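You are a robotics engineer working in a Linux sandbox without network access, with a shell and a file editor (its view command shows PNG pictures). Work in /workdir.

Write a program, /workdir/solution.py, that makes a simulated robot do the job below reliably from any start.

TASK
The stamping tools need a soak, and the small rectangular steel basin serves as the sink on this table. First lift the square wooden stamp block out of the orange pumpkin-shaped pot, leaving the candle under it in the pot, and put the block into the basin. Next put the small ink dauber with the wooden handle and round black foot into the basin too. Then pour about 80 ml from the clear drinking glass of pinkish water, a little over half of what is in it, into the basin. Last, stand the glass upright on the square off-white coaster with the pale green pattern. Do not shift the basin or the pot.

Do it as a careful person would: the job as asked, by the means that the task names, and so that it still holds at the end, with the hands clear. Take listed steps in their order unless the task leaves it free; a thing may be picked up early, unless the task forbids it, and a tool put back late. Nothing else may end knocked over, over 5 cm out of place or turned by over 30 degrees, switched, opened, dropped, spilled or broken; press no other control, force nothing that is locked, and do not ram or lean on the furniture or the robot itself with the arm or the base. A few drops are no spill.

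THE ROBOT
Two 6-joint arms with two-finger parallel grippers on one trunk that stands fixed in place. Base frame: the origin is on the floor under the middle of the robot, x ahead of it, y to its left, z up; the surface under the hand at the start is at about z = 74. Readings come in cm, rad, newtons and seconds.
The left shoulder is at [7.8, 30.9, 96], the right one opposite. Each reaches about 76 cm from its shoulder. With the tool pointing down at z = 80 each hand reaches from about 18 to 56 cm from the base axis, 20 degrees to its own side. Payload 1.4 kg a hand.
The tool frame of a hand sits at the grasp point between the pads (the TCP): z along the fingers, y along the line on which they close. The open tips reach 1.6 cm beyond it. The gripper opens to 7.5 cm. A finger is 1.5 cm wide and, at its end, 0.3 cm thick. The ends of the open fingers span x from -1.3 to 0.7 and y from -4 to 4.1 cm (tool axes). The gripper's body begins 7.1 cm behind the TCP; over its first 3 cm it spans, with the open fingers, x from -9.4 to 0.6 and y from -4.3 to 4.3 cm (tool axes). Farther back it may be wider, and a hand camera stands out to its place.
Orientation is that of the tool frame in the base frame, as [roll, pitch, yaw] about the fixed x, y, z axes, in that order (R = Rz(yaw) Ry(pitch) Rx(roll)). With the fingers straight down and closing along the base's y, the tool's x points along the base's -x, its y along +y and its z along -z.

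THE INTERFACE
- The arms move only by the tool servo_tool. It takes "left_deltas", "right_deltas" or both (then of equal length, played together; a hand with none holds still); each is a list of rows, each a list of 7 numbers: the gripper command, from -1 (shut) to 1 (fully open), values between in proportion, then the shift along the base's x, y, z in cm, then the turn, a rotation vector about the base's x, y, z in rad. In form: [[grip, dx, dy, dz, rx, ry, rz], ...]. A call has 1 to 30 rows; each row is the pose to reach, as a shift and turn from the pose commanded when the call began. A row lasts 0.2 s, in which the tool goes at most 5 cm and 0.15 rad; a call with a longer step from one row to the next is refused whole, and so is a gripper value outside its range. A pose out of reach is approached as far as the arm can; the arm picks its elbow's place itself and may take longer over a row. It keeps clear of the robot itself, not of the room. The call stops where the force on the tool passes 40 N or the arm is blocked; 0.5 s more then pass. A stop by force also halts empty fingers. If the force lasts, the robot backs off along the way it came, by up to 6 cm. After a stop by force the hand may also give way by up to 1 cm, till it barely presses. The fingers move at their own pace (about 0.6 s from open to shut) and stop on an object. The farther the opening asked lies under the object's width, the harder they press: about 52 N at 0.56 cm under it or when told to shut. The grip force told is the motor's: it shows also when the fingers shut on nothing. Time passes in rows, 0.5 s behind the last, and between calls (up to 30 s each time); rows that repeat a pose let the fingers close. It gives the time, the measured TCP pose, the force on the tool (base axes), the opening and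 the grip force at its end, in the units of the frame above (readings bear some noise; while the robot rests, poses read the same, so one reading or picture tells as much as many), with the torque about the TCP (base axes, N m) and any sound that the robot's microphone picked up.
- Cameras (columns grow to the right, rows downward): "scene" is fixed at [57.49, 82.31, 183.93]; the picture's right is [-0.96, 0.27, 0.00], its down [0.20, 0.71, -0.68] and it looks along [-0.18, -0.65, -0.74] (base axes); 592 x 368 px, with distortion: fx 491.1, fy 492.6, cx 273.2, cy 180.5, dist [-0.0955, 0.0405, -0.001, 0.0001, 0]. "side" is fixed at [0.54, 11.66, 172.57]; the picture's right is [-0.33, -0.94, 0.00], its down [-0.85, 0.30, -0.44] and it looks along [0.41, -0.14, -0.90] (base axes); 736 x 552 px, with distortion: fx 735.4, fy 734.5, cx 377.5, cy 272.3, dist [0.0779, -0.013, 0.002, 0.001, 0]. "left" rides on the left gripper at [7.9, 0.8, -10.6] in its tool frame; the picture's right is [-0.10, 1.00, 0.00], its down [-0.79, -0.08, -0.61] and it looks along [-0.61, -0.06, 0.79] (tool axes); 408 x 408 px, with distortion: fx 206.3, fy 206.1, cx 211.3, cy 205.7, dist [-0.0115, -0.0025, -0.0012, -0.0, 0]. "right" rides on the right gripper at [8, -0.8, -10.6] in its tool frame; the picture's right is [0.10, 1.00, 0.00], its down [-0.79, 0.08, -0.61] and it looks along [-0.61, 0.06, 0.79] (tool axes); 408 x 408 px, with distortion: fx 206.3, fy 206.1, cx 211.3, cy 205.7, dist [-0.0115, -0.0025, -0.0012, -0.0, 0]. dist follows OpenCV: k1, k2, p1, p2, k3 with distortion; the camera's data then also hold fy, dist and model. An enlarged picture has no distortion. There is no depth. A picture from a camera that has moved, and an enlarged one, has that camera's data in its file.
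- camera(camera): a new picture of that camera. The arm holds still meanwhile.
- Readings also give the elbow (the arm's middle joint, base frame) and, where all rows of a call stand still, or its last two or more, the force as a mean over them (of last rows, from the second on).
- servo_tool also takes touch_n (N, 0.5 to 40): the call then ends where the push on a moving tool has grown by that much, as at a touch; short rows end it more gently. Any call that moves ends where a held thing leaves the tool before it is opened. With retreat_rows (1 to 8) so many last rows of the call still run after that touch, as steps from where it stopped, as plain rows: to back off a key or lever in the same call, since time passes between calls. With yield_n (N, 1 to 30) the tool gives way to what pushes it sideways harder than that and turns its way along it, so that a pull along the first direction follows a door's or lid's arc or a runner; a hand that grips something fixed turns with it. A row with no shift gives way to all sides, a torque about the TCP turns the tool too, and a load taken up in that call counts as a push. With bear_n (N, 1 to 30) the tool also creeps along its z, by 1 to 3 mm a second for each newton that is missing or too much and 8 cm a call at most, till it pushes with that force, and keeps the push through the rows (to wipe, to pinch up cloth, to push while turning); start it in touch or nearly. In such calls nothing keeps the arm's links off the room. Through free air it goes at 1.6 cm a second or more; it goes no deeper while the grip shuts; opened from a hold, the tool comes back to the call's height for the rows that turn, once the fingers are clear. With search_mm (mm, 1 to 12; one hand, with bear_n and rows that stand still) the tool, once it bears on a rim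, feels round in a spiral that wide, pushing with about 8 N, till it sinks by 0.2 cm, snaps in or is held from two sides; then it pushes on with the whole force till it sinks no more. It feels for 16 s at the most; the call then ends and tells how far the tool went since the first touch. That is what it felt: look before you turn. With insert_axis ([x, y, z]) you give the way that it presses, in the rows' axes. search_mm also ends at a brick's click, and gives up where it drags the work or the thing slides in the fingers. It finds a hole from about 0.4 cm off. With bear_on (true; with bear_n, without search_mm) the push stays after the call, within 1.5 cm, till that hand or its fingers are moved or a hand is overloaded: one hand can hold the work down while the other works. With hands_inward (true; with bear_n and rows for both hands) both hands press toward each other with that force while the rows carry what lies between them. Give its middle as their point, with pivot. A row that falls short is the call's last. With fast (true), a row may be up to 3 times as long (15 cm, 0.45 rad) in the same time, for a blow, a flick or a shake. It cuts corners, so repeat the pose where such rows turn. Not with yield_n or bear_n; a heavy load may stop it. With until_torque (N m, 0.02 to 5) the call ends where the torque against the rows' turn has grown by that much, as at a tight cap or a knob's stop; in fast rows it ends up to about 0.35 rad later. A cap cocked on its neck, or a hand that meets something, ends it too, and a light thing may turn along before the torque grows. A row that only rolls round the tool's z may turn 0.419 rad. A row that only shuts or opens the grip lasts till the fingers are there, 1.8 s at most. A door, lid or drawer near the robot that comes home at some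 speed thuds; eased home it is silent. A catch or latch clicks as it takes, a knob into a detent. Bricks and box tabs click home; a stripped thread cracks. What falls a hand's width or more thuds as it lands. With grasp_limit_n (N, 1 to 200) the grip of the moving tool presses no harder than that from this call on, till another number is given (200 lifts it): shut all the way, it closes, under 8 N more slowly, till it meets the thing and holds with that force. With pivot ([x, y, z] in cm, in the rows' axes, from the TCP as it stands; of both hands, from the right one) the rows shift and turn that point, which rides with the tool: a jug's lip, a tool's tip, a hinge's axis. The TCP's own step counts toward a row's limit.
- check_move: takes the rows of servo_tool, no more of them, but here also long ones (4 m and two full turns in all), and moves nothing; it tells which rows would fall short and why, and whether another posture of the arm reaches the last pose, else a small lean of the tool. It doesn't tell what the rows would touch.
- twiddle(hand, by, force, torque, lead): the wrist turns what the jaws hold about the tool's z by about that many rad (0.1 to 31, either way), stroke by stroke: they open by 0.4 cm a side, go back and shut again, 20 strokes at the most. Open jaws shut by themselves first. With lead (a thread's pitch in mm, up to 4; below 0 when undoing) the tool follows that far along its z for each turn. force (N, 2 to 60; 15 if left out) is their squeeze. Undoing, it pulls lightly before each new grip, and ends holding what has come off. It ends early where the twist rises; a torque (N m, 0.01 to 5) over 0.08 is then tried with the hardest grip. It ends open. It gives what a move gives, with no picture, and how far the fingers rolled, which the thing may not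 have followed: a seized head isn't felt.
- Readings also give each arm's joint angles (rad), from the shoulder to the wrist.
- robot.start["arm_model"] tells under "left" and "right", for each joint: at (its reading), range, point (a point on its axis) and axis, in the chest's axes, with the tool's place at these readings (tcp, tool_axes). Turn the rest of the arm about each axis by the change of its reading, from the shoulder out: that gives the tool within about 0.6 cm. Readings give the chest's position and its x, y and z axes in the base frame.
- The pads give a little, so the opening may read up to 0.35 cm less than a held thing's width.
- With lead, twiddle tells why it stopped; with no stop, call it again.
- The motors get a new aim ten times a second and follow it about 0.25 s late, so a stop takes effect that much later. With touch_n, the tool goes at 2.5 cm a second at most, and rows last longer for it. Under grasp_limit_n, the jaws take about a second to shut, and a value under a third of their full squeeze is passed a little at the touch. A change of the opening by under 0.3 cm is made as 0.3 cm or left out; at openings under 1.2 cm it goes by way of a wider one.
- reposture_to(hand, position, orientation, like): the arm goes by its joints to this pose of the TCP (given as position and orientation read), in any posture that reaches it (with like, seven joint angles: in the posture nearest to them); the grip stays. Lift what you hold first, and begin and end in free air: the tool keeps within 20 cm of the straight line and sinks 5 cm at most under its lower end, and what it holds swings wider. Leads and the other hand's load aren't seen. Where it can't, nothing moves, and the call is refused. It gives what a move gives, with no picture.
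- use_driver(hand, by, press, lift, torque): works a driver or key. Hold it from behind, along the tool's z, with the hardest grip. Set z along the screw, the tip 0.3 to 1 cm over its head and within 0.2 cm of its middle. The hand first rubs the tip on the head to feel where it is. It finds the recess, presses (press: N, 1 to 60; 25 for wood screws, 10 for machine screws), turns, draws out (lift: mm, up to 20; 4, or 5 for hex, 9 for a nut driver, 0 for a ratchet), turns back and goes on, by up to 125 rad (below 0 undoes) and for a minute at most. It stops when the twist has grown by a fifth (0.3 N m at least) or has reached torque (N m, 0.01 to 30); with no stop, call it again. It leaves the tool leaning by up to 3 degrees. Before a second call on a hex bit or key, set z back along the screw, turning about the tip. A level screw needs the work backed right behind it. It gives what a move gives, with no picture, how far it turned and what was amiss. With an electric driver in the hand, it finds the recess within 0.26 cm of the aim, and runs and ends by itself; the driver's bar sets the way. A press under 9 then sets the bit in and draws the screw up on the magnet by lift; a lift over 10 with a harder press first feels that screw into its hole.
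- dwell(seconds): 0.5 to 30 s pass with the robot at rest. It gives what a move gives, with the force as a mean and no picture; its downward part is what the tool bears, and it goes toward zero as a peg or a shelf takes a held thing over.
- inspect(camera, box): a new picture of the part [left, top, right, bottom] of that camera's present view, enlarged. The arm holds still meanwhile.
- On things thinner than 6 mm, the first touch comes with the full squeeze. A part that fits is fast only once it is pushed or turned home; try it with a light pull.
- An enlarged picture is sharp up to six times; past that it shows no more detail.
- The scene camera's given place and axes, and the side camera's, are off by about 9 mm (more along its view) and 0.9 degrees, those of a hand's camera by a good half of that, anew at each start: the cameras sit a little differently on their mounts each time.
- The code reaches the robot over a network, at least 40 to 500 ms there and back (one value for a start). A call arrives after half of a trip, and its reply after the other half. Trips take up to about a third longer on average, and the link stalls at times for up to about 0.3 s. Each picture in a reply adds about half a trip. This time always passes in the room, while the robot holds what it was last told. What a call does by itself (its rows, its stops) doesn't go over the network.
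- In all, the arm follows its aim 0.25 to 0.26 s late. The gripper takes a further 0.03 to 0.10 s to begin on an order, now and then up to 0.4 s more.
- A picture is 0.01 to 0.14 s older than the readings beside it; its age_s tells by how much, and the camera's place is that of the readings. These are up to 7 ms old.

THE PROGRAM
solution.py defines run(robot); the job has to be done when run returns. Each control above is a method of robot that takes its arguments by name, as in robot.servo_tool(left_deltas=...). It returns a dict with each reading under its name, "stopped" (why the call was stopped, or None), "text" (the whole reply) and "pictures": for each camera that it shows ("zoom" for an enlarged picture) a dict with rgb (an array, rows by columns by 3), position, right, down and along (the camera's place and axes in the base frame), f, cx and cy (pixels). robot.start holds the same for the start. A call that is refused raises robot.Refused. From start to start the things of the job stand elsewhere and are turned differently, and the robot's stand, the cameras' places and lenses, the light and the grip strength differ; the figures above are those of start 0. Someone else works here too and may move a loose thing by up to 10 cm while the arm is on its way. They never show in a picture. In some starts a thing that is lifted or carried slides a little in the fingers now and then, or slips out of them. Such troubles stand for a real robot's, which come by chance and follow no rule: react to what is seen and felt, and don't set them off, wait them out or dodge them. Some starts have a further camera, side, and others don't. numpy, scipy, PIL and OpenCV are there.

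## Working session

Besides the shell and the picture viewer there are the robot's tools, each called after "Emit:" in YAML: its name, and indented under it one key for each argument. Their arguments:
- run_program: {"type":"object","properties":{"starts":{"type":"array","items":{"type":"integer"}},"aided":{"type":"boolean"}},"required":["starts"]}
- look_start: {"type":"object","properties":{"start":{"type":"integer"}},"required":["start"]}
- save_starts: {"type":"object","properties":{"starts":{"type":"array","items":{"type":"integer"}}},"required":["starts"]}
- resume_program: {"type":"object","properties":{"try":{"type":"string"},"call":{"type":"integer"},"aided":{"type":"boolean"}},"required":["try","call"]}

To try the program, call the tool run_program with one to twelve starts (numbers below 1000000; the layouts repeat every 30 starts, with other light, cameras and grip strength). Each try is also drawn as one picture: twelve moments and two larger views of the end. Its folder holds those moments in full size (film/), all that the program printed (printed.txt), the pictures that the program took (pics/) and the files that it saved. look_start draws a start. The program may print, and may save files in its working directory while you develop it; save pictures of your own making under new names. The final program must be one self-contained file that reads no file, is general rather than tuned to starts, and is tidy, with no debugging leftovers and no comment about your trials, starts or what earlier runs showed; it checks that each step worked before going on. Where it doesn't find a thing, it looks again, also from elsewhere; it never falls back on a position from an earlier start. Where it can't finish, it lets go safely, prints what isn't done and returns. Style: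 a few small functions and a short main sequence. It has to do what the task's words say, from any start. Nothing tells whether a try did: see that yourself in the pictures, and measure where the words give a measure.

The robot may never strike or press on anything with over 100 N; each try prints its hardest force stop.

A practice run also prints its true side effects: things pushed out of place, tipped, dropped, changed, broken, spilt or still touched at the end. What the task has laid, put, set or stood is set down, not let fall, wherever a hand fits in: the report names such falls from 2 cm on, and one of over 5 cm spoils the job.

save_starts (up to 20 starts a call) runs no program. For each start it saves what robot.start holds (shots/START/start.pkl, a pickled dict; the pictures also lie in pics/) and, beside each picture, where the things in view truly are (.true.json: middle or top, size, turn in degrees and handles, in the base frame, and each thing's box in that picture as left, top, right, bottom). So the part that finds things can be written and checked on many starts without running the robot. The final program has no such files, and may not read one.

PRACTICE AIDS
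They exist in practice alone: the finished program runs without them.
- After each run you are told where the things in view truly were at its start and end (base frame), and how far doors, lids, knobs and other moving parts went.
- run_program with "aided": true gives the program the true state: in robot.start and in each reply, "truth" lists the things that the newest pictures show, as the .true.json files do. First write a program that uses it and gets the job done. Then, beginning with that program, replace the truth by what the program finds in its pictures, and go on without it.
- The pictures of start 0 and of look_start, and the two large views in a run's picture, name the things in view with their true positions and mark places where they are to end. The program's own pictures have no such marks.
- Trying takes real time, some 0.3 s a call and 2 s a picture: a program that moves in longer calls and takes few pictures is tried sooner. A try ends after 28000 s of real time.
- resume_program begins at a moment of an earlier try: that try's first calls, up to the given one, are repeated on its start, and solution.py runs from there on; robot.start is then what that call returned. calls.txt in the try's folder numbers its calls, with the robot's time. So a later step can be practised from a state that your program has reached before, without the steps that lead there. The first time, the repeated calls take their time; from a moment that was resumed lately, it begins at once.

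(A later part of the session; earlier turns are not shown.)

```bash
cd /workdir && cat src/10_geometry.py src/15_joints.py src/40_plan.py
```

```text
"""Puts the stamp block and the dauber into the basin, pours 80 ml on them, and stands the glass on its coaster.

Things are found by fitting their outlines to the pictures. A filter joins these sightings and learns from them how far
the hands truly are from their readings. Each grip and each place is planned round what has been seen, and looked at
again from close by before the hand goes down. Lengths are in cm. The main sequence is at the end.
"""
from collections import namedtuple
from copy import copy

import cv2
import numpy as np
from scipy import ndimage
from scipy.spatial.transform import Rotation

TABLE = 74.0
UP = np.array([0.0, 0.0, 1.0])


class Trouble(Exception):
    """A step that could not be done."""


# ---------------------------------------------------------------- poses
# A pose is a 4 x 4 matrix (cm); all of these also work on stacks of poses.

def xyz(x, y, z):
    """Points from coordinates, each a number or an array."""
    return np.stack(np.broadcast_arrays(x, y, z), -1).astype(float)


def unit(vectors):
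    return vectors / (np.linalg.norm(vectors, axis=-1, keepdims=True) + 1e-9)


def pose(at=(0, 0, 0), turn=(0, 0, 0)):
    """The pose with that origin and that rotation vector."""
    at, turn = np.broadcast_arrays(np.asarray(at, float), np.asarray(turn, float))
    out = np.zeros(at.shape[:-1] + (4, 4))
    out[..., :3, :3] = Rotation.from_rotvec(turn.reshape(-1, 3).copy()).as_matrix().reshape(at.shape + (3,))
    out[..., :3, 3], out[..., 3, 3] = at, 1
    return out


def yawed(at, degrees):
    return pose(at, xyz(0, 0, np.radians(degrees)))


def tool_pose(at, heading, pitch):
    """Fingers down, raised by pitch towards heading (degrees), closing along a level line."""
    return yawed(at, heading) @ pose(turn=xyz(0, np.pi - np.radians(pitch), 0))


def spot(frame):
    return frame[..., :3, 3]


def yaw_of(frame):
    return np.degrees(np.arctan2(frame[..., 1, 0], frame[..., 0, 0]))


def heading_of(tool):
    return np.degrees(np.arctan2(-tool[..., 0, 1], tool[..., 1, 1]))


def turn_between(a, b):
    return Rotation.from_matrix(b[:3, :3] @ a[:3, :3].T).as_rotvec()


def nudged(frames, step):
    """The poses shifted and turned on the spot by the six numbers of the step, in the base's axes."""
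    return pose(spot(frames) + step[..., :3], step[..., 3:]) @ pose(-spot(frames)) @ frames


def carried(frame, points):
    """Where points lie that ride with the frame."""
    return points @ np.swapaxes(frame[..., :3, :3], -1, -2) + frame[..., None, :3, 3]


def inverse(frame):
    return np.linalg.inv(frame)


def choices(*axes):
    """Every combination of the values, one array for each axis."""
    return [grid.ravel() for grid in np.meshgrid(*axes, indexing="ij")]


def arc(radius, z, start=0, end=350, count=36):
    angle = np.radians(np.linspace(start, end, count))
    return xyz(radius * np.cos(angle), radius * np.sin(angle), z)


def line(a, b, count=8):
    return np.linspace(a, b, count, dtype=float)


def sides(half_x, half_y, corner, z, count=10):
    """The four straight sides of a rounded rectangle, anticlockwise."""
    x, y = half_x - corner, half_y - corner
    return [line((half_x, -y, z), (half_x, y, z), count), line((x, half_y, z), (-x, half_y, z), count),
            line((-half_x, y, z), (-half_x, -y, z), count), line((-x, -half_y, z), (x, -half_y, z), count)]


def rounded(half_x, half_y, corner, z, count=64):
    """Evenly spaced points round a rounded rectangle, anticlockwise."""
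    ring = np.concatenate([arc(corner, z, 90 * k, 90 * k + 90, 6) + (x * (half_x - corner), y * (half_y - corner), 0)
                           for k, (x, y) in enumerate([(1, 1), (-1, 1), (-1, -1), (1, -1), (1, 1)])])[:25]
    way = np.r_[0, np.cumsum(np.linalg.norm(np.diff(ring, axis=0), axis=1))]
    return np.column_stack([np.interp(np.linspace(0, way[-1], count, endpoint=False), way, part) for part in ring.T])


# ---------------------------------------------------------------- the arm's joints

SHOULDERS = {"left": np.array([6, 30, 96.0]), "right": np.array([6, -30, 96.0])}
UPPER_ARM, FOREARM = 26.4, 25.22


def arm_shape(hand, tools):
    """For tool poses as read: the least room (rad) of any joint to its end, a point on each axis, and the axes."""
    x, z = tools[..., :3, 0], tools[..., :3, 2]
    wrist = spot(tools) - 16.66 * z - 4.4 * x
    out = unit((wrist - SHOULDERS[hand]) * (1, 1, 0))
    level, root = np.cross(UP, out), SHOULDERS[hand] + 2 * out
    pitch = np.arctan2((z * out).sum(-1), -z[..., 2])
    across = out * np.cos(pitch)[..., None] + UP * np.sin(pitch)[..., None]
    knuckle = wrist - 7.38 * np.cross(level, across)
    ahead, rise = ((knuckle - root) * out).sum(-1), (knuckle - root)[..., 2]
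    stretch = np.hypot(ahead, rise)
    bend = np.arccos(np.clip((stretch ** 2 - UPPER_ARM ** 2 - FOREARM ** 2) / (2 * UPPER_ARM * FOREARM), -1, 1))
    lean = np.arctan2(ahead, rise) - np.arctan2(FOREARM * np.sin(bend), UPPER_ARM + FOREARM * np.cos(bend))
    elbow = root + UPPER_ARM * (out * np.sin(lean)[..., None] + UP * np.cos(lean)[..., None])
    flex = np.pi - pitch - lean - bend - 0.24
    sway = np.arcsin(np.clip((z * level).sum(-1), -1, 1))
    roll = np.arccos(np.clip(-(across * x).sum(-1), -1, 1))
    room = np.min([(50.8 - stretch) / 12, 2.5 - bend, 1.53 - np.abs(flex), 1.3 - np.abs(sway), 2.05 - roll,
                   lean + 0.9, (ahead - 6) / 20], 0)
    points = np.broadcast_arrays(SHOULDERS[hand], root, elbow, knuckle, wrist, wrist)
    return room, np.stack(points, -2), np.stack(np.broadcast_arrays(UP, level, level, level, across, z), -2)


def leverage(eye, frames):
    """How a hand or a camera is shifted and turned by each of its errors: six of its place, six of its joints."""
    joints = np.zeros((6, 6))
    if eye in SHOULDERS:
        _, points, axes = arm_shape(eye, frames)
        joints = np.concatenate([np.cross(axes, spot(frames)[..., None, :] - points), axes], -1)
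    return np.concatenate([np.broadcast_to(np.eye(6), joints.shape), joints], -2)
# ---------------------------------------------------------------- planning
# Poses are chosen from many candidates by a risk that grows as a joint nears its end or as the hand
# or its load nears something in the room.

HOPELESS = 100
# Things as upright solids: half length, half width, rounding and height.
SOLIDS = [("pot", 0, 0, 9.2, 9), ("pot", 0, 0, 7.8, 11.6), ("basin", 6.3, 3.8, 1.2, 6), ("glass", 0, 0, 4, 9.2),
          ("dauber", 0, 0, 1.7, 1.3), ("dauber", 0, 0, 1.2, 7), ("block", 1.8, 1.8, 0.2, 2.4)]
HOLLOWS = {"pot": [(0, 0, 5.9, 11.6)], "basin": [(6.2, 3.7, 1.1, 6), (5.9, 3.4, 1.0, 2.2)]}
# A finger from tip to root: z, its front and back x, and its thickness.
FINGER_CUTS = [(1.6, 0.7, -1, 0.3), (0.8, 0.7, -1.7, 0.4), (0, 0.7, -2.3, 0.5), (-1, 0.7, -3.4, 0.7),
               (-2, 0.8, -4.7, 1.05), (-3, 0.9, -6, 1.4), (-4, 1, -9.4, 1.8), (-5, 1, -9.4, 2.1),
               (-6.5, 1.1, -9.4, 2.2)]
# The gripper's body and its camera as balls: middle and radius.
BODY = np.array([(x, y, -8.6, 1.5) for x in (-0.7, -8) for y in (-3, 3)]
                + [(-4.4, 0, -13, 3.5), (8, 0, -10.6, 2.4), (4, 0, -12.5, 2.2)])


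def finger_points(width):
    points = np.array([(x, width / 2 + thick, z) for z, front, back, thick in FINGER_CUTS
                       for x in (front, (front + back) / 2, back)])
    return np.concatenate([points, points * (1, -1, 1)])


def gaps(world, points, skip=(), inside=None):
    """How far the points are from each obstacle; with inside, they must keep within that thing's hollow."""
    x, y, z = points[..., 0] - world.edge, points[..., 1], points[..., 2]
    shelves = np.maximum(30 - x + np.clip(0.2 * (118 - z), 0, 1.5), 108.8 - z)
    boxes = np.max([36 - x, z - 91.5, -10 - y], 0)
    back, trunk = np.maximum(41.5 - x, z - 84), np.maximum(points[..., 0] - 15, z - 92)
    found = [z - TABLE + 1.2, shelves, boxes, back, trunk]
    solids = [(name, 1, *size) for name, *size in SOLIDS if name in world.at and name not in (*skip, inside)]
    hollows = [(inside, -1, *size) for size in HOLLOWS.get(inside, [])]
    for name, sign, half_x, half_y, radius, top in solids + hollows:
        local = (points - spot(world.at[name])) @ world.at[name][:3, :3]
        beyond = np.abs(local[..., :2]) - (half_x, half_y)
        level = np.linalg.norm(np.maximum(beyond, 0), axis=-1) + np.minimum(beyond.max(-1), 0) - radius
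        found.append(np.maximum(sign * level, local[..., 2] - top))
    return np.array(found)


def steep(value):
    return np.exp(np.minimum(value, 4)) * np.maximum(value - 3, 1)


def risk(arm, tools, width, load=None, skip=(), inside=None, margin=0.6):
    """About 1 for a pose that just keeps its margins, and far more for one that doesn't."""
    room, joints, axes = arm_shape(arm.name, arm.world.reading(arm.name, tools))
    motors = joints[..., [3, 4, 4, 4], :] + [[0], [0], [6], [10.5]] * axes[..., 4:5, :]
    points = finger_points(width)
    if load:
        points, skip = np.concatenate([points, carried(load[1], HULLS[load[0]])]), (*skip, load[0])
    fingers = gaps(arm.world, carried(tools, points), skip, inside).min(-1)
    balls, radii = np.concatenate([carried(tools, BODY[:, :3]), motors], -2), np.r_[BODY[:, 3], [3.4] * 4]
    clear = np.concatenate([fingers, (gaps(arm.world, balls, skip) - radii).min(-1)])
    return steep((margin - clear) / (0.2 + margin / 4)).sum(0) + steep((0.07 - room) / 0.045)


def raised(tools, height, back=0):
    """The poses moved up, and back along their heading."""
    ahead = np.cross(tools[..., :3, 1], UP)
    return pose(np.asarray(height, float)[..., None] * UP - np.asarray(back, float)[..., None] * unit(ahead)) @ tools


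def between(start, end, shares):
    """Poses on the straight way, whose heading swings by way of straight ahead."""
    swing = heading_of(end) - heading_of(start)
    rest = turn_between(yawed((0, 0, 0), swing) @ start, end)
    frames = yawed((0, 0, 0), (shares - 1) * swing) @ pose(turn=np.outer(shares - 1, rest)) @ end
    frames[:, :3, 3] = spot(start) + np.outer(shares, spot(end) - spot(start))
    return frames


def route(arm, goal):
    """Waypoints to the goal: across at the height and the distance from the robot that are safest."""
    start, options = arm.tool, []
    for top, pull, side in zip(*choices([0, 88, 91, 94, 97, 101, 105], [0, 4, 9, 15], [-8, 0, 8])):
        vias = [pose((-pull, side, max(top - spot(end)[2], 0))) @ end for end in (start, goal)]
        legs = list(zip([start, *vias], [*vias, goal]))
        tools = np.concatenate([between(*ends, np.arange(1, n + 1) / n) for ends, n in zip(legs, (5, 14, 5))])
        length = sum(np.linalg.norm(spot(b) - spot(a)) for a, b in legs)
        options.append((risk(arm, tools[:-1], arm.width, arm.load, margin=1.8).sum() + 0.04 * length, vias))
    return [*min(options, key=lambda option: option[0])[1], goal]


def viewpoint(arm, name, goal, tried=()):
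    """A pose near the goal from which the camera looks down on the thing; after vain tries, a new and wider view."""
    thing = arm.world.at[name]
    up, back, side, dip, swing = choices(np.arange(2, 23, 2.5), np.arange(-3, 19, 3), np.arange(-9, 10, 3),
                                         [0, 11, 22], [-35, 0, 35])
    tools = raised(goal, up, back) @ pose(xyz(0, side, 0), xyz(0, np.radians(dip), 0))
    tools = yawed(spot(thing), swing) @ pose(-spot(thing)) @ tools
    cameras = spot(tools @ arm.mount)
    sight = cameras - carried(thing, OUTLINES[name].middle[None])
    points = np.concatenate([1.15 * HULLS[name], arc(3 + 5 * len(tried), 2, count=18)])
    costs = risk(arm, tools, arm.width, arm.load, margin=2.2) + np.maximum(TABLE + 13 - spot(tools)[:, 2], 0)
    costs += 12 * (1 - arm.blank_view().shows(points, inverse(tools) @ thing))
    costs += 8 * np.maximum(0.68 - unit(sight)[:, 2], 0) + 0.08 * np.linalg.norm(sight, axis=1)
    costs += 0.02 * dip + 0.015 * np.abs(swing)
    for tool in tried:
        costs += np.maximum(5 - 0.5 * np.linalg.norm(cameras - spot(tool @ arm.mount), axis=1), 0)
    return tools[np.argmin(costs)]


# For each thing: the height at which it is held, the spot on the pads, the opening to come in with,
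# the least and the greatest width of a good grip, how far it is lifted, and the opening to let go with.
Grip = namedtuple("Grip", "height pad opening least most lift release")
GRIPS = {"block": Grip(1.8, (-0.3, 0, 0.7), 5.8, 3.4, 4.6, 6.5, 4.7),
         "dauber": Grip(5.4, (-0.3, 0, 0.7), 4.8, 1.5, 2.7, 4.0, 3.2),
         "glass": Grip(6.75, (0, 0, 0), 3.8, 0.5, 1.3, 3.0, 3.8)}
# The glass's curved wall holds the fingers the farther apart, the deeper they sit on it.
EMPTY, LOOSE = 0.12, 0.35
HOVER = 4.0
HEADINGS = np.arange(0, 360, 10.0)
# How high above the table each thing comes to rest in the end; the block floats.
RESTS = {"block": 0.8, "dauber": 0.4, "glass": 0.6}
LIP = np.array([3.9, 0, 9.2])


def hold(name, pitch, side=0):
    """The thing's pose in the tool frame; the glass is pinched by the wall on that side of it."""
    grip = GRIPS[name]
    at = xyz(0, 3.65 * side, grip.height) + abs(side) * xyz((pitch - 48) / 50, 0, pitch / 33)
    return inverse(tool_pose(at, 0, pitch) @ pose(np.negative(grip.pad)))


def cheapest(costs, *options):
    """A plan: the least of the costs, followed by the poses that go with it."""
    best = np.argmin(costs)
    return (costs[best], *(option[best] for option in options))


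def awkward(arm, tools):
    """A slight preference for headings along the arm."""
    along = unit((spot(tools) - SHOULDERS[arm.name]) * (1, 1, 0))
    return 0.5 * (1 - (np.cross(tools[..., :3, 1], UP) * along).sum(-1))


def plan_pick(arm, name, held):
    world, grip = arm.world, GRIPS[name]
    headings = yaw_of(world.at[name]) + np.arange(0, 360, 90) if name == "block" else HEADINGS
    tools = yawed(spot(world.at[name]), headings) @ inverse(held)
    inside = next((vessel for vessel in HOLLOWS if world.within(name, vessel)), None)
    costs = sum(risk(arm, raised(tools, up), grip.opening, None, [name], inside) for up in (0, max(HOVER, grip.lift)))
    return cheapest(costs + awkward(arm, tools), tools)


def plan_into_basin(arm, name, held):
    """The block goes near the middle and the dauber towards a corner, out of the water's way."""
    u, v, heading = choices(np.arange(-4.5, 4.6, 1.5 if name == "block" else 0.9), np.arange(-2, 2.1, 1), HEADINGS)
    at = carried(arm.world.at["basin"], xyz(u, v, RESTS[name]))
    tools, width = yawed(at, heading) @ inverse(held), GRIPS[name].most
    costs = sum(risk(arm, raised(tools, up), width, (name, held), inside="basin") for up in (0, 7))
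    return cheapest(costs + awkward(arm, tools) + (0 if name == "block" else 1.2 - 0.6 * np.abs(v)), tools)


def plan_onto_coaster(arm, held):
    tools = yawed(spot(arm.world.at["coaster"]) + RESTS["glass"] * UP, HEADINGS) @ inverse(held)
    costs = sum(risk(arm, raised(tools, up), GRIPS["glass"].opening, ("glass", held)) for up in (0, 4))
    return cheapest(costs + awkward(arm, tools), tools)


def pouring(spout, turn, tilt, held):
    """The tool pose that tips the glass along the spout's x, its lip above the spout and its foot level with it.

    The glass starts out higher, for the arm sags as it begins to swing.
    """
    height = LIP[2] * np.cos(np.radians(tilt)) + np.maximum(2.2 - tilt / 20, 0)
    lift = pose(xyz(0, 0, height), xyz(0, np.radians(tilt), 0))
    return spout @ lift @ pose(-LIP) @ yawed((0, 0, 0), turn) @ inverse(held)


def plan_pour(arm, held):
    """Water creeps back along the glass, so all of its underside has to be over the basin."""
    world, pinch = arm.world, spot(inverse(held))
    way, skew, v, aside, low = choices([0, 180], np.arange(-30, 31, 10), [-1, 0, 1], np.arange(-72, 73, 12), [7.5, 9])
    turn = 180 - np.degrees(np.arctan2(pinch[1], pinch[0])) + aside
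    spouts = world.at["basin"] @ yawed((0, 0, 0), way) @ yawed(xyz(0, v, low), skew) @ pose((3.4, 0, 0))
    drips = carried(spouts, line((2, 0, 0), (-8.7, 0, 0), 12))
    margin = ((7.3, 4.8) - np.abs(carried(inverse(world.at["basin"]), drips)[..., :2])).min((1, 2))
    costs = 2 * steep((1.3 - margin) / 0.5) + 0.1 * low + 0.003 * np.abs(aside)
    if world.within("dauber", "basin"):
        to_dauber = np.linalg.norm((drips - spot(world.at["dauber"]))[..., :2], axis=-1).min(1)
        costs += steep((1.8 - to_dauber) / 0.6)
    for tilt in (0, 30, 52, 69):
        costs += risk(arm, pouring(spouts, turn, tilt, held), 1, ("glass", held), margin=0.9)
    return cheapest(costs, pouring(spouts, turn, 0, held), spouts)


def choose_grip(arms, name):
    """The arm and the hold with which the thing is best taken and then brought where it must go."""
    options = []
    for arm in arms:
        for pitch, side in zip(*choices(np.arange(10, 66, 5), [-1, 1] if name == "glass" else [0])):
            held = hold(name, pitch, side)
            cost = plan_pick(arm, name, held)[0] + ((pitch - 20) / 20) ** 2
            if cost < min([HOPELESS, *(option[0] for option in options)]):
                cost += (plan_pour(arm, held)[0] + plan_onto_coaster(arm, held)[0] if side
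                         else plan_into_basin(arm, name, held)[0])
                options.append((cost, arm, held))
    if not options:
        raise Trouble(f"the {name} is out of reach")
    return min(options, key=lambda option: option[0])[1:]
```

```bash
cd /workdir && cat src/30_world.py src/25_water.py; cat src/90_dev.py
```

```text
# ---------------------------------------------------------------- where things are

HANDS = ("left", "right")
EYES = (*HANDS, "side", "scene")
# What things lie in or on: half length, half width, and the height at which they rest there.
HOLDERS = {"pot": (6, 6, 7.5), "basin": (7, 4.5, 0.7), "coaster": (4.5, 4.5, 0.6)}
HELD_BY = {"block": ("pot", "basin"), "dauber": ("basin",), "glass": ("coaster",)}
# How far (degrees) each joint may be from its reading, and the turn after which a thing fits the same way.
JOINT_ERRORS = (0.5, 0.5, 0.5, 2.2, 2.2, 2.2)
PERIOD = {"block": 90, "basin": 180, "coaster": 90}
# The least score of a find, and how well it tells distance (as a share of it), tilt and turn (degrees).
SIGHTING = {"pot": (0.45, 0.025, 999, 999), "dauber": (0.5, 0.025, 999, 999), "coaster": (0.37, 0.012, 1.5, 1.2),
            "basin": (0.42, 0.008, 1.5, 1), "glass": (0.28, 0.015, 999, 999), "block": (0.46, 0.02, 999, 2)}
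# The x at which the table's front edge is sought, from far to near.
EDGES = np.arange(38, 20, -0.25)


def spreads(shift, rise, tilt, spin):
    """The six variances of a pose."""
    return np.square([shift, shift, rise, *np.radians([tilt, tilt, spin])])


class World:
    """A Kalman filter over the poses of the things and over the errors of the hands and cameras."""

    def __init__(self):
        self.eyes, self.arms = {}, []
        self.at, self.errors = {}, {eye: np.zeros(12) for eye in EYES}
        self.edge, self.full, self.water = EDGES.min(), None, None
        self.slots = {name: 12 * k + np.arange(12 if name in EYES else 6) for k, name in enumerate([*EYES, *OUTLINES])}
        self.cover = np.zeros((12 * len(self.slots),) * 2)
        for eye in EYES:
            place = spreads(0.6, 0.6 if eye in HANDS else 1.2, 0.9, 0.9)
            self.loosen(eye, np.r_[place, np.radians(JOINT_ERRORS) ** 2])

    @property
    def clear(self):
        """The spans in x and y of the table's clear part."""
        return np.array([(self.edge, self.edge + 37), (-46, 36)])

    def loosen(self, name, spread):
        slot = self.slots[name][:len(spread)]
        self.cover[slot, slot] += spread

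    def corrected(self, eye, reads):
        """The true poses for these readings."""
        return nudged(reads, self.errors[eye] @ leverage(eye, reads))

    def reading(self, eye, tools):
        """The readings for these true poses."""
        return nudged(tools, -self.errors[eye] @ leverage(eye, tools))

    def over(self, holder, points):
        if holder not in self.at:
            return False
        local = (points - spot(self.at[holder])) @ self.at[holder][:3, :3]
        return (np.abs(local[..., :2]) < HOLDERS[holder][:2]).all(-1)

    def within(self, name, holder):
        return name in self.at and self.over(holder, spot(self.at[name]))

    def resting(self, name, x, y):
        """The points at which the thing would come to rest at these places."""
        heights = [self.over(holder, xyz(x, y, TABLE)) * HOLDERS[holder][2] for holder in HELD_BY.get(name, ())]
        return xyz(x, y, TABLE + sum(heights))

    def put(self, name, frame, doubt):
        """Stands the thing on whatever lies below the frame."""
        self.at[name] = yawed(self.resting(name, *spot(frame)[:2]), yaw_of(frame))
        self.cover[self.slots[name]] = self.cover[:, self.slots[name]] = 0
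        self.loosen(name, spreads(doubt, 0.1, 0, 5 * doubt))

    def aim(self, view):
        view.camera = self.corrected(view.eye, view.read) @ view.mount

    def misfit(self, name, seen, view):
        """How a sighting differs from the expected one, the slope of that over all errors, and its weight."""
        middle, period = pose(OUTLINES[name].middle), PERIOD.get(name, 1)
        seen = seen @ yawed((0, 0, 0), period * round((yaw_of(self.at[name]) - yaw_of(seen)) / period)) @ middle
        sight, levers = spot(inverse(seen) @ view.camera), leverage(view.eye, view.read)

        def gap(step):
            camera = nudged(view.read, (self.errors[view.eye] + step[:12]) @ levers) @ view.mount
            miss = inverse(seen) @ view.camera @ inverse(camera) @ nudged(self.at[name], step[12:]) @ middle
            return np.r_[spot(miss), turn_between(pose(), miss)]

        miss, slope = gap(np.zeros(18)), np.zeros((6, len(self.cover)))
        slots = np.r_[self.slots[view.eye], self.slots[name]]
        slope[:, slots] = np.transpose([gap(step) - miss for step in 1e-4 * np.eye(18)]) / 1e-4
        _, share, tilt, spin = SIGHTING[name]
        pixel = np.linalg.norm(sight) / view.lens[0, 0]
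        blur = 0.05 + (0.6 + 0.8 * (name in ("pot", "dauber"))) * pixel
        noise = np.diag(spreads(blur, blur, tilt * (1 + 6 * pixel), spin * (1 + 6 * pixel)))
        noise[:3, :3] += (share + 0.05 * pixel) ** 2 * np.outer(sight, sight)
        return miss, slope, inverse(slope @ self.cover @ slope.T + noise)

    def expects(self, name, seen, view):
        """Whether the sighting agrees with what is known."""
        if name not in self.at:
            return False
        miss, _, weight = self.misfit(name, seen, view)
        return miss @ weight @ miss < 20

    def take_in(self, name, seen, view):
        """Brings everything up to date; a thing seen where it wasn't expected has been moved."""
        if not self.expects(name, seen, view):
            self.put(name, seen, 10)
        miss, slope, weight = self.misfit(name, seen, view)
        gain = self.cover @ slope.T @ weight
        self.cover -= gain @ slope @ self.cover
        steps = {key: -(gain @ miss)[slot] for key, slot in self.slots.items()}
        self.errors = {eye: errors + steps[eye] for eye, errors in self.errors.items()}
        self.at = {key: nudged(frame, steps[key]) for key, frame in self.at.items()}
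        self.aim(view)


def around(frame, reach):
    return spot(frame)[:2, None] + (-reach, reach)


class Eye:
    """A camera that finds things. On a hand, told and mount are its pose in the tool frame, as told and as measured."""

    def __init__(self, robot, world, name):
        self.robot, self.world, self.name = robot, world, name
        self.told = self.mount = pose()
        self.load, self.white = None, np.log(np.full(3, 190.0))
        world.eyes[name] = self

    def mask(self, view):
        """A fixed camera has nothing of its own in the way."""

    def view_of(self, picture):
        view = View(picture)
        view.eye, view.read, view.mount = self.name, view.camera @ inverse(self.told), self.mount
        self.world.aim(view)
        self.mask(view)
        return view

    def view(self):
        view = self.view_of(self.robot.camera(camera=self.name)["pictures"][self.name])
        view.white = self.white = view.table_colour(self.white)
        return view

    def zoom(self, view, points):
        """An enlarged picture of these points."""
        pixels, size = view.pixels(points), np.array(view.rgb.shape[1::-1])
        half = np.minimum(size * max(0.12, 0.68 * (np.ptp(pixels, axis=0) / size).max()), size / 2)
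        middle = np.clip((pixels.min(0) + pixels.max(0)) / 2, half, size - half)
        box = [int(edge) for edge in (*(middle - half), *(middle + half))]
        close = self.view_of(self.robot.inspect(camera=self.name, box=box)["pictures"]["zoom"])
        rays = xyz(*choices(*np.linspace((20, 20), size - 20, 15).T), 1) @ inverse(close.lens).T
        spots = carried(close.camera, 30 * rays)
        exposure = close.colours(close.pixels(spots), 1) - view.colours(view.pixels(spots), 1)
        close.white = view.white + np.median(exposure, 0)
        return close

    def unblocked(self, view, name):
        """The coaster is sought only round the glass, which bends the sight of it."""
        if name == "coaster" and "glass" in self.world.at:
            return view.without(HULLS["glass"], self.world.at["glass"])
        return view

    def seek(self, view, name, area, guess, benefit):
        places = self.world.resting(name, *choices(*(np.arange(low, high + 0.1, GRAIN[name]) for low, high in area)))
        return search(self.unblocked(view, name), name, places, guess, benefit)

    def confirm(self, view, name, frame):
        """Checks a find in an enlarged picture, and takes it in if it holds."""
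        close = self.zoom(view, carried(frame, HULLS[name]))
        benefit = 0.8 * self.world.expects(name, frame, view)
        frame, score = self.seek(close, name, around(frame, 2.5), frame, benefit)
        if score > SIGHTING[name][0]:
            self.world.take_in(name, frame, close)
            self.world.aim(view)
        return score > SIGHTING[name][0]

    def find(self, view, name, wanted):
        """Seeks a thing where it should be, and a wanted one farther off too; tells whether it was found."""
        world, least, fits = self.world, SIGHTING[name][0], []
        if name in world.at:
            fits.append(self.seek(view, name, around(world.at[name], 3), world.at[name], 0.8))
            fits = [fit for fit in fits if world.expects(name, fit[0], view)]
        if wanted:
            area = around(world.at[name], 13) if name in world.at else world.clear
            fits.append(self.seek(view, name, np.clip(area, *world.clear.T[..., None]), pose(), 0))
        frame, score = max(fits, key=lambda fit: fit[1], default=(None, 0))
        if wanted and score > 0.55 * least and self.confirm(view, name, frame):
            return True
        if score > 1.1 * least and world.expects(name, frame, view):
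            world.take_in(name, frame, view)
            return True
        return False

    def look(self, *wanted):
        """Takes a picture; gives those of the wanted things that it shows."""
        view = self.view()
        for name in [name for name, frame in self.world.at.items() if view.overlooks(name, frame, 0.95)]:
            if name not in wanted:
                self.find(view, name, False)
        return [name for name in wanted if self.find(view, name, True)]

    def find_table_edge(self):
        """The shelves, and the end of the table's clear part, lie at known distances behind its front edge."""
        view, yaws = self.view(), np.arange(-4, 4.1, 0.5)
        scores = np.max([view.score(TABLE_EDGE, yawed(xyz(EDGES, 0, TABLE), yaw), 3) for yaw in yaws], 0)
        if found := scores.max() > 0.4:
            self.world.edge = EDGES[np.argmax(scores > 0.8 * scores.max())] - 0.3
        return found
# ---------------------------------------------------------------- the glass from close by, and its water

GLASS_FLOOR, GLASS_TAPER = 1.13, 0.049
GLASS_WALLS = Outline(
    0.1, (edge_or_line, ALL, [arc(3.85, 9.1, 0, 352, 45), *mirrored(line((0.85, 3.83, 8.6), (0.78, 3.46, 1), 14))]),
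    (any_edge, ALL, [arc(3.47, 0.05, -72, 72, 24), arc(3.4, GLASS_FLOOR, -55, 55, 16)]))
# The near and the far edge of the water's surface: each is sharp, and it is pinker below than above.
SHORES = [arc(1, 0, 60, -60, 25), arc(1, 0, 125, 235, 25)]
WATER_LINES = [Outline(0.07, (any_edge, ALL, SHORES)), Outline(0.2, (pink_inside, ALL, SHORES))]


def bore(height):
    """The inner radius of the glass."""
    return 3.27 + GLASS_TAPER * height


def tilt_keeping(water):
    """The tilt in degrees at which just so many ml stay in the glass."""
    x, z = choices(np.arange(-3.8, 3.8, 0.05), np.arange(GLASS_FLOOR + 0.025, 9.2, 0.05))
    slices = 2 * np.sqrt(np.maximum(bore(z) ** 2 - x ** 2, 0)) * 0.05 ** 2
    leaves_at = np.degrees(np.arctan2(9.2 - z, bore(9.2) - x))
    order = np.argsort(-np.minimum(leaves_at, 90))
    return np.interp(water, np.cumsum(slices[order]), leaves_at[order])


def fit_glass(view, expected):
    """The pose of the glass near the expected one, in which it may have slid or swung, and its score."""
    sight = spot(inverse(expected) @ view.camera)
    spin = yawed((0, 0, 0), np.degrees(np.arctan2(sight[1], sight[0])))
    expected = expected @ spin
    ahead, up, swing = choices([-0.7, 0, 0.7], np.arange(-1, 1.1, 0.5), np.radians(np.arange(-12, 13, 4)))
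    starts = expected @ pose(xyz(ahead, 0, 8 + up), xyz(0, swing, 0)) @ pose(-8 * UP)
    frames, scores = refine(view, GLASS_WALLS, starts, 0.35, (2.5, 2.5, 0.1))
    scores -= 0.06 * np.linalg.norm(carried(frames - expected, HULLS["glass"]), axis=-1).mean(-1)
    frames, scores = refine(view, GLASS_WALLS, frames[np.argsort(-scores)[:3]], 0.15, (1.5, 1.5, 0.1))
    return frames[np.argmax(scores)] @ inverse(spin), scores.max()


def water_in(view, glass, expected):
    """The ml in the upright glass, by the ring where the surface meets the wall, and the score of that ring."""
    level, roll, pitch = choices(np.arange(GLASS_FLOOR + 0.4, 7.5, 0.04), *[np.arange(-3, 4, 1.5)] * 2)
    water = np.pi / 3 / GLASS_TAPER * (bore(level) ** 3 - bore(GLASS_FLOOR) ** 3)
    rings = facing(view, carried(glass, xyz(0, 0, level))) @ pose(turn=np.radians(xyz(roll, pitch, 0)))
    rings[:, :3, :2] *= bore(level)[:, None, None]
    scores = 0
    for lines in WATER_LINES:
        reach = max(1.4, lines.detail * view.scale(spot(glass)))
        scores = scores + in_batches(lambda some: view.score(lines, some, reach), rings)
    best = np.argmax(scores - 0.004 * (roll ** 2 + pitch ** 2) - ((water - expected) / 100) ** 2)
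    return water[best], scores[best]
# DEV APPENDIX
import pickle, sys, time, traceback
np.set_printoptions(precision=2, suppress=True, linewidth=220)
NAMES = {'block': 'flower rubber stamp', 'dauber': 'ink dauber', 'basin': 'cleaner tank', 'glass': 'dye cup', 'coaster': 'coaster blank', 'pot': 'pumpkin bowl'}
INJECT = {}
LOG, STATE = [], dict(truth={}, n=0, clock=0)


def tilt_of(frame):
    return np.degrees(np.arccos(np.clip(frame[..., 2, 2], -1, 1)))


def _hp(t):
    return '(%5.1f %5.1f %5.1f h%4.0f p%3.0f)' % (*spot(t), heading_of(t), np.degrees(np.arccos(np.clip(-t[2, 2], -1, 1))))


def _fr(t):
    return '(%5.1f %5.1f %5.1f y%4.0f t%3.0f)' % (*spot(t), yaw_of(t), tilt_of(t))


def _true(n):
    t = STATE['truth'].get(NAMES[n])
    return '' if t is None else 'true(%5.1f %5.1f %5.1f y%4.0f t%3.0f)' % (*t['centre'][:2], t['foot_top_z'][0], t['yaw'], t.get('tilt', 0))


class Proxy:
    def __init__(self, robot):
        self.r, self.start, self.Refused = robot, robot.start, robot.Refused

    def __getattr__(self, name):
        def call(**kw):
            if name == 'servo_tool' and STATE.get('holding') in INJECT:
                rows = next(iter(kw.values()))
                if INJECT[STATE['holding']] == 'mid' and len(rows) >= 12:
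                    for row in rows[len(rows) // 2:][:3]: row[0] = 0.6
                    print('INJECT', INJECT.pop(STATE['holding']), STATE['holding'])
                elif INJECT[STATE['holding']] == 'lift' and STATE.get('lifted', 0) > 1.5:
                    rows += [list(rows[-1]) for _ in range(6)]
                    for row in rows[1:3]: row[0] = 0.6
                    print('INJECT', INJECT.pop(STATE['holding']), STATE['holding'])
            o = getattr(self.r, name)(**kw)
            STATE['n'] += 1
            STATE['clock'] = o.get('clock', STATE['clock'])
            if 'truth' in o:
                STATE['truth'] = {t['name']: t for t in o['truth']}
                for k, t in STATE['truth'].items():
                    old = STATE.setdefault('was', {}).get(k)
                    if old is not None and k in NAMES.values() and k not in STATE.get('touched', ()) and np.linalg.norm(np.subtract(old, t['centre'])[:2]) > 1.2:
                        print('MOVED', k, STATE['n'], np.round(old, 1), np.round(t['centre'], 1))
                    STATE['was'][k] = t['centre']
            if (o['stopped'] or 'reach' in o['text'] or 'sound' in o['text'] or 'hear' in o['text'] or 'thud' in o['text']):
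                print('   !!', STATE['n'], '|', ' '.join(l for l in o['text'].split('\n') if not l.startswith(('left_', 'right_', 'chest', 'clock', 'right joints', 'left joints')))[:300])
            return o
        return call


def _wrap(owner, name, after=None, before=None):
    old = getattr(owner, name) if owner is not None else globals()[name]

    def new(*a, **k):
        if before: before(*a, **k)
        r = old(*a, **k)
        if after: after(r, *a, **k)
        return r
    if owner is None: globals()[name] = new
    else: setattr(owner, name, new)


def _view_of(view, eye, picture):
    view.entry = dict(n=STATE['n'], eye=eye.name, picture=picture, camera=view.camera, mount=eye.mount, told=eye.told, at=dict(eye.world.at),
                      load=getattr(eye, 'load', None), width=getattr(eye, 'width', None), truth=STATE['truth'], found=[], step=STATE.get('step'))
    LOG.append(view.entry)
    if view.entry['load'] and view.lens[0, 0] < 210:
        print('     %d held %s %s %s' % (STATE['n'], eye.load[0], _fr(eye.tool @ eye.load[1]), _true(eye.load[0])))


def _search(r, view, name, area, guess, *a):
    view.entry['found'].append((name, r[0], r[1], view.camera))
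    print('     %d %s %s %-7s %.2f %s %s' % (view.entry['n'], view.eye[0], 'Z' if view.lens[0, 0] > 210 else ' ', name, r[1], _fr(r[0]), _true(name)))


def _take(world, name, seen, view):
    if name in world.at:
        miss, _, w = world.misfit(name, seen, view)
        print('        take %s chi %.1f miss %s' % (name, miss @ w @ miss, miss[:3]))


def _before_follow(arm, poses):
    STATE['holding'] = arm.load and arm.load[0]
    if arm.load: STATE['lifted'] = spot(arm.tool @ arm.load[1])[2] - spot(arm.origin)[2]


def _follow(r, arm, poses, **k):
    if arm.load:
        STATE.setdefault('touched', set()).add(NAMES[arm.load[0]])
        ws = STATE.setdefault('ws', [])
        if not ws or abs(ws[-1] - arm.width) > 0.05: ws.append(round(arm.width, 2))
    print('  %d t%.0f %s %2d %s -> %s d%s w%.2f F%s fix%s %s' % (STATE['n'], STATE['clock'], arm.name[0], len(poses), _hp(poses[-1]), _hp(arm.tool), spot(arm.tool) - spot(poses[-1]), arm.width,
          np.round(arm.reply[arm.name + '_ft_force']), np.round(arm.world.errors[arm.name] @ leverage(arm.name, arm.read) * [1, 1, 1, 57.3, 57.3, 57.3], 1), k or ''))


def _step(name):
    def before(*a, **k):
        STATE['step'] = name + ' ' + ' '.join(x for x in a if isinstance(x, str))
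        print('==', STATE['step'], 'cpu %.0f' % time.process_time())
    return before


_wrap(Eye, 'view_of', _view_of)
_wrap(None, 'search', _search)
_wrap(Eye, 'view', lambda view, eye: view.entry.update(white=view.white))
_wrap(Eye, 'zoom', lambda view, *a: view.entry.update(white=view.white))
_wrap(World, 'take_in', before=_take)
_wrap(Arm, 'follow', _follow, _before_follow)
for _n in ('survey', 'approach', 'pick_up', 'close_on', 'set_down', 'pour', 'tip', 'water_held', 'onto_coaster', 'let_go'): _wrap(None, _n, before=_step(_n))


def _fit(r, view, expected):
    view.entry['glass'] = (r[0], r[1], view.camera, expected)
    h = view.mount @ inverse(view.camera) @ r[0]
    print('     %d fit %.2f moved %.2f %.1f rim %s pitch %.1f roll %.1f %s %s' % (view.entry['n'], r[1], *distance(expected, r[0]), carried(h, np.array([[0, 0, 9.2]]))[0],
          np.degrees(np.arctan2(-h[0, 2], -h[2, 2])), np.degrees(h[1, 2]), _fr(r[0]), _true('glass')))


def _water(r, view, glass, expected):
    view.entry['water'] = (r[0], r[1], glass)
    print('water %.0f (%.2f)' % r)


_wrap(None, 'fit_glass', _fit)
_wrap(None, 'water_in', _water)
_wrap(None, 'tip', lambda r, arm, spout, onset, tilt: print('tilt %.1f -> %.1f' % (tilt, r)))
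_wrap(View, 'likeness', lambda r, view, patches, f: patches is WOOD_IN_BASIN and print('     wood %.3f' % view.likeness([(patches[0][0], (*WOOD[:2], 1))], f)))
SHIFT = {}


def _shift(when):
    def before(arm, name, *a):
        if SHIFT.get(name, (None,))[0] == when:
            step = SHIFT.pop(name)[1]
            for n in [name] + (['pot'] if name == 'block' else ['block'] if name == 'basin' and arm.world.within('block', 'basin') else []):
                arm.world.at[n] = nudged(arm.world.at[n], np.array([*step[:2], 0, 0, 0, np.radians(step[2])]))
            print('SHIFT', name, when, step)
            if when == 'verify':
                arm.move(raised(arm.tool, 4))
                arm.move(pose((*step[:2], 0)) @ arm.tool)
                arm.move(raised(arm.tool, -4))
    return before


_wrap(None, 'approach', before=_shift('approach'))
_wrap(Arm, 'verify', lambda r, arm, name: r or print('verify failed', name), _shift('verify'))
_run = run


def run(robot):
    STATE['truth'] = {t['name']: t for t in robot.start.get('truth', [])}
    global print
    real, out, lines = print, open('log.txt', 'w'), []

    def print(*a, **k):
        real(*a, file=out)
        out.flush()
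        if not str(a[0]).startswith((' ', '=')): real(*a)
    try:
        _run(Proxy(robot))
    except Exception:
        print(traceback.format_exc()[-700:])
    pickle.dump(LOG, open('log.pkl', 'wb'))
    import resource
    print('end clock %.0f cpu %.0f mem %d widths' % (STATE['clock'], time.process_time(), resource.getrusage(resource.RUSAGE_SELF).ru_maxrss // 1024), STATE.get('ws'))
```

```bash
cd /workdir && ls runs | tail -25; cat h5.py; python h5.py 027_313; grep -n -e '==' runs/*027*313*/log.txt | head -50
```

```text
024_start121
024_start122
024_start123
024_start124
025_start126
025_start128
025_start134
025_start135
025_start139
025_start142
025_start146
025_start149
026_start310
026_start311
026_start312
026_start313
026_start316
026_start317
026_start318
026_start320
026_start321
026_start323
027_start310
027_start313
027_start317
from lv import *
for r in sys.argv[1:]:
    last=None;o=r
    for e in load(r):
        t=e['truth'].get(NAMES['basin'])
        if t:
            p=np.array(t['centre'][:2])
            if last is not None and np.linalg.norm(p-last[0])>0.06: o+=f" | moved {(p-last[0]).round(2)} between {last[1]} and {e['n']} ({e['step']})"
            last=p,e['n']
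    print(o)
027_313 | moved [-0.6  0.3] between 54 and 68 (set_down )
3:== survey pot basin dauber glass coaster cpu 1
33:== pick_up block cpu 6
34:== approach block cpu 7
47:== close_on block cpu 10
56:== approach basin cpu 10
64:== pick_up block cpu 12
65:== approach basin cpu 12
88:== set_down  cpu 18
110:== pick_up dauber cpu 22
112:== approach dauber cpu 26
121:== close_on dauber cpu 27
129:== approach basin cpu 27
144:== set_down  cpu 30
166:== pour  cpu 35
167:== pick_up glass cpu 35
168:== approach glass cpu 43
177:== close_on glass cpu 45
191:== approach basin cpu 46
209:== water_held  cpu 51
213:== tip  cpu 52
225:== water_held  cpu 52
229:== tip  cpu 53
241:== water_held  cpu 53
245:== onto_coaster  cpu 54
246:== pick_up glass cpu 54
247:== approach coaster cpu 54
259:== set_down  cpu 56
279:== let_go  cpu 57
```

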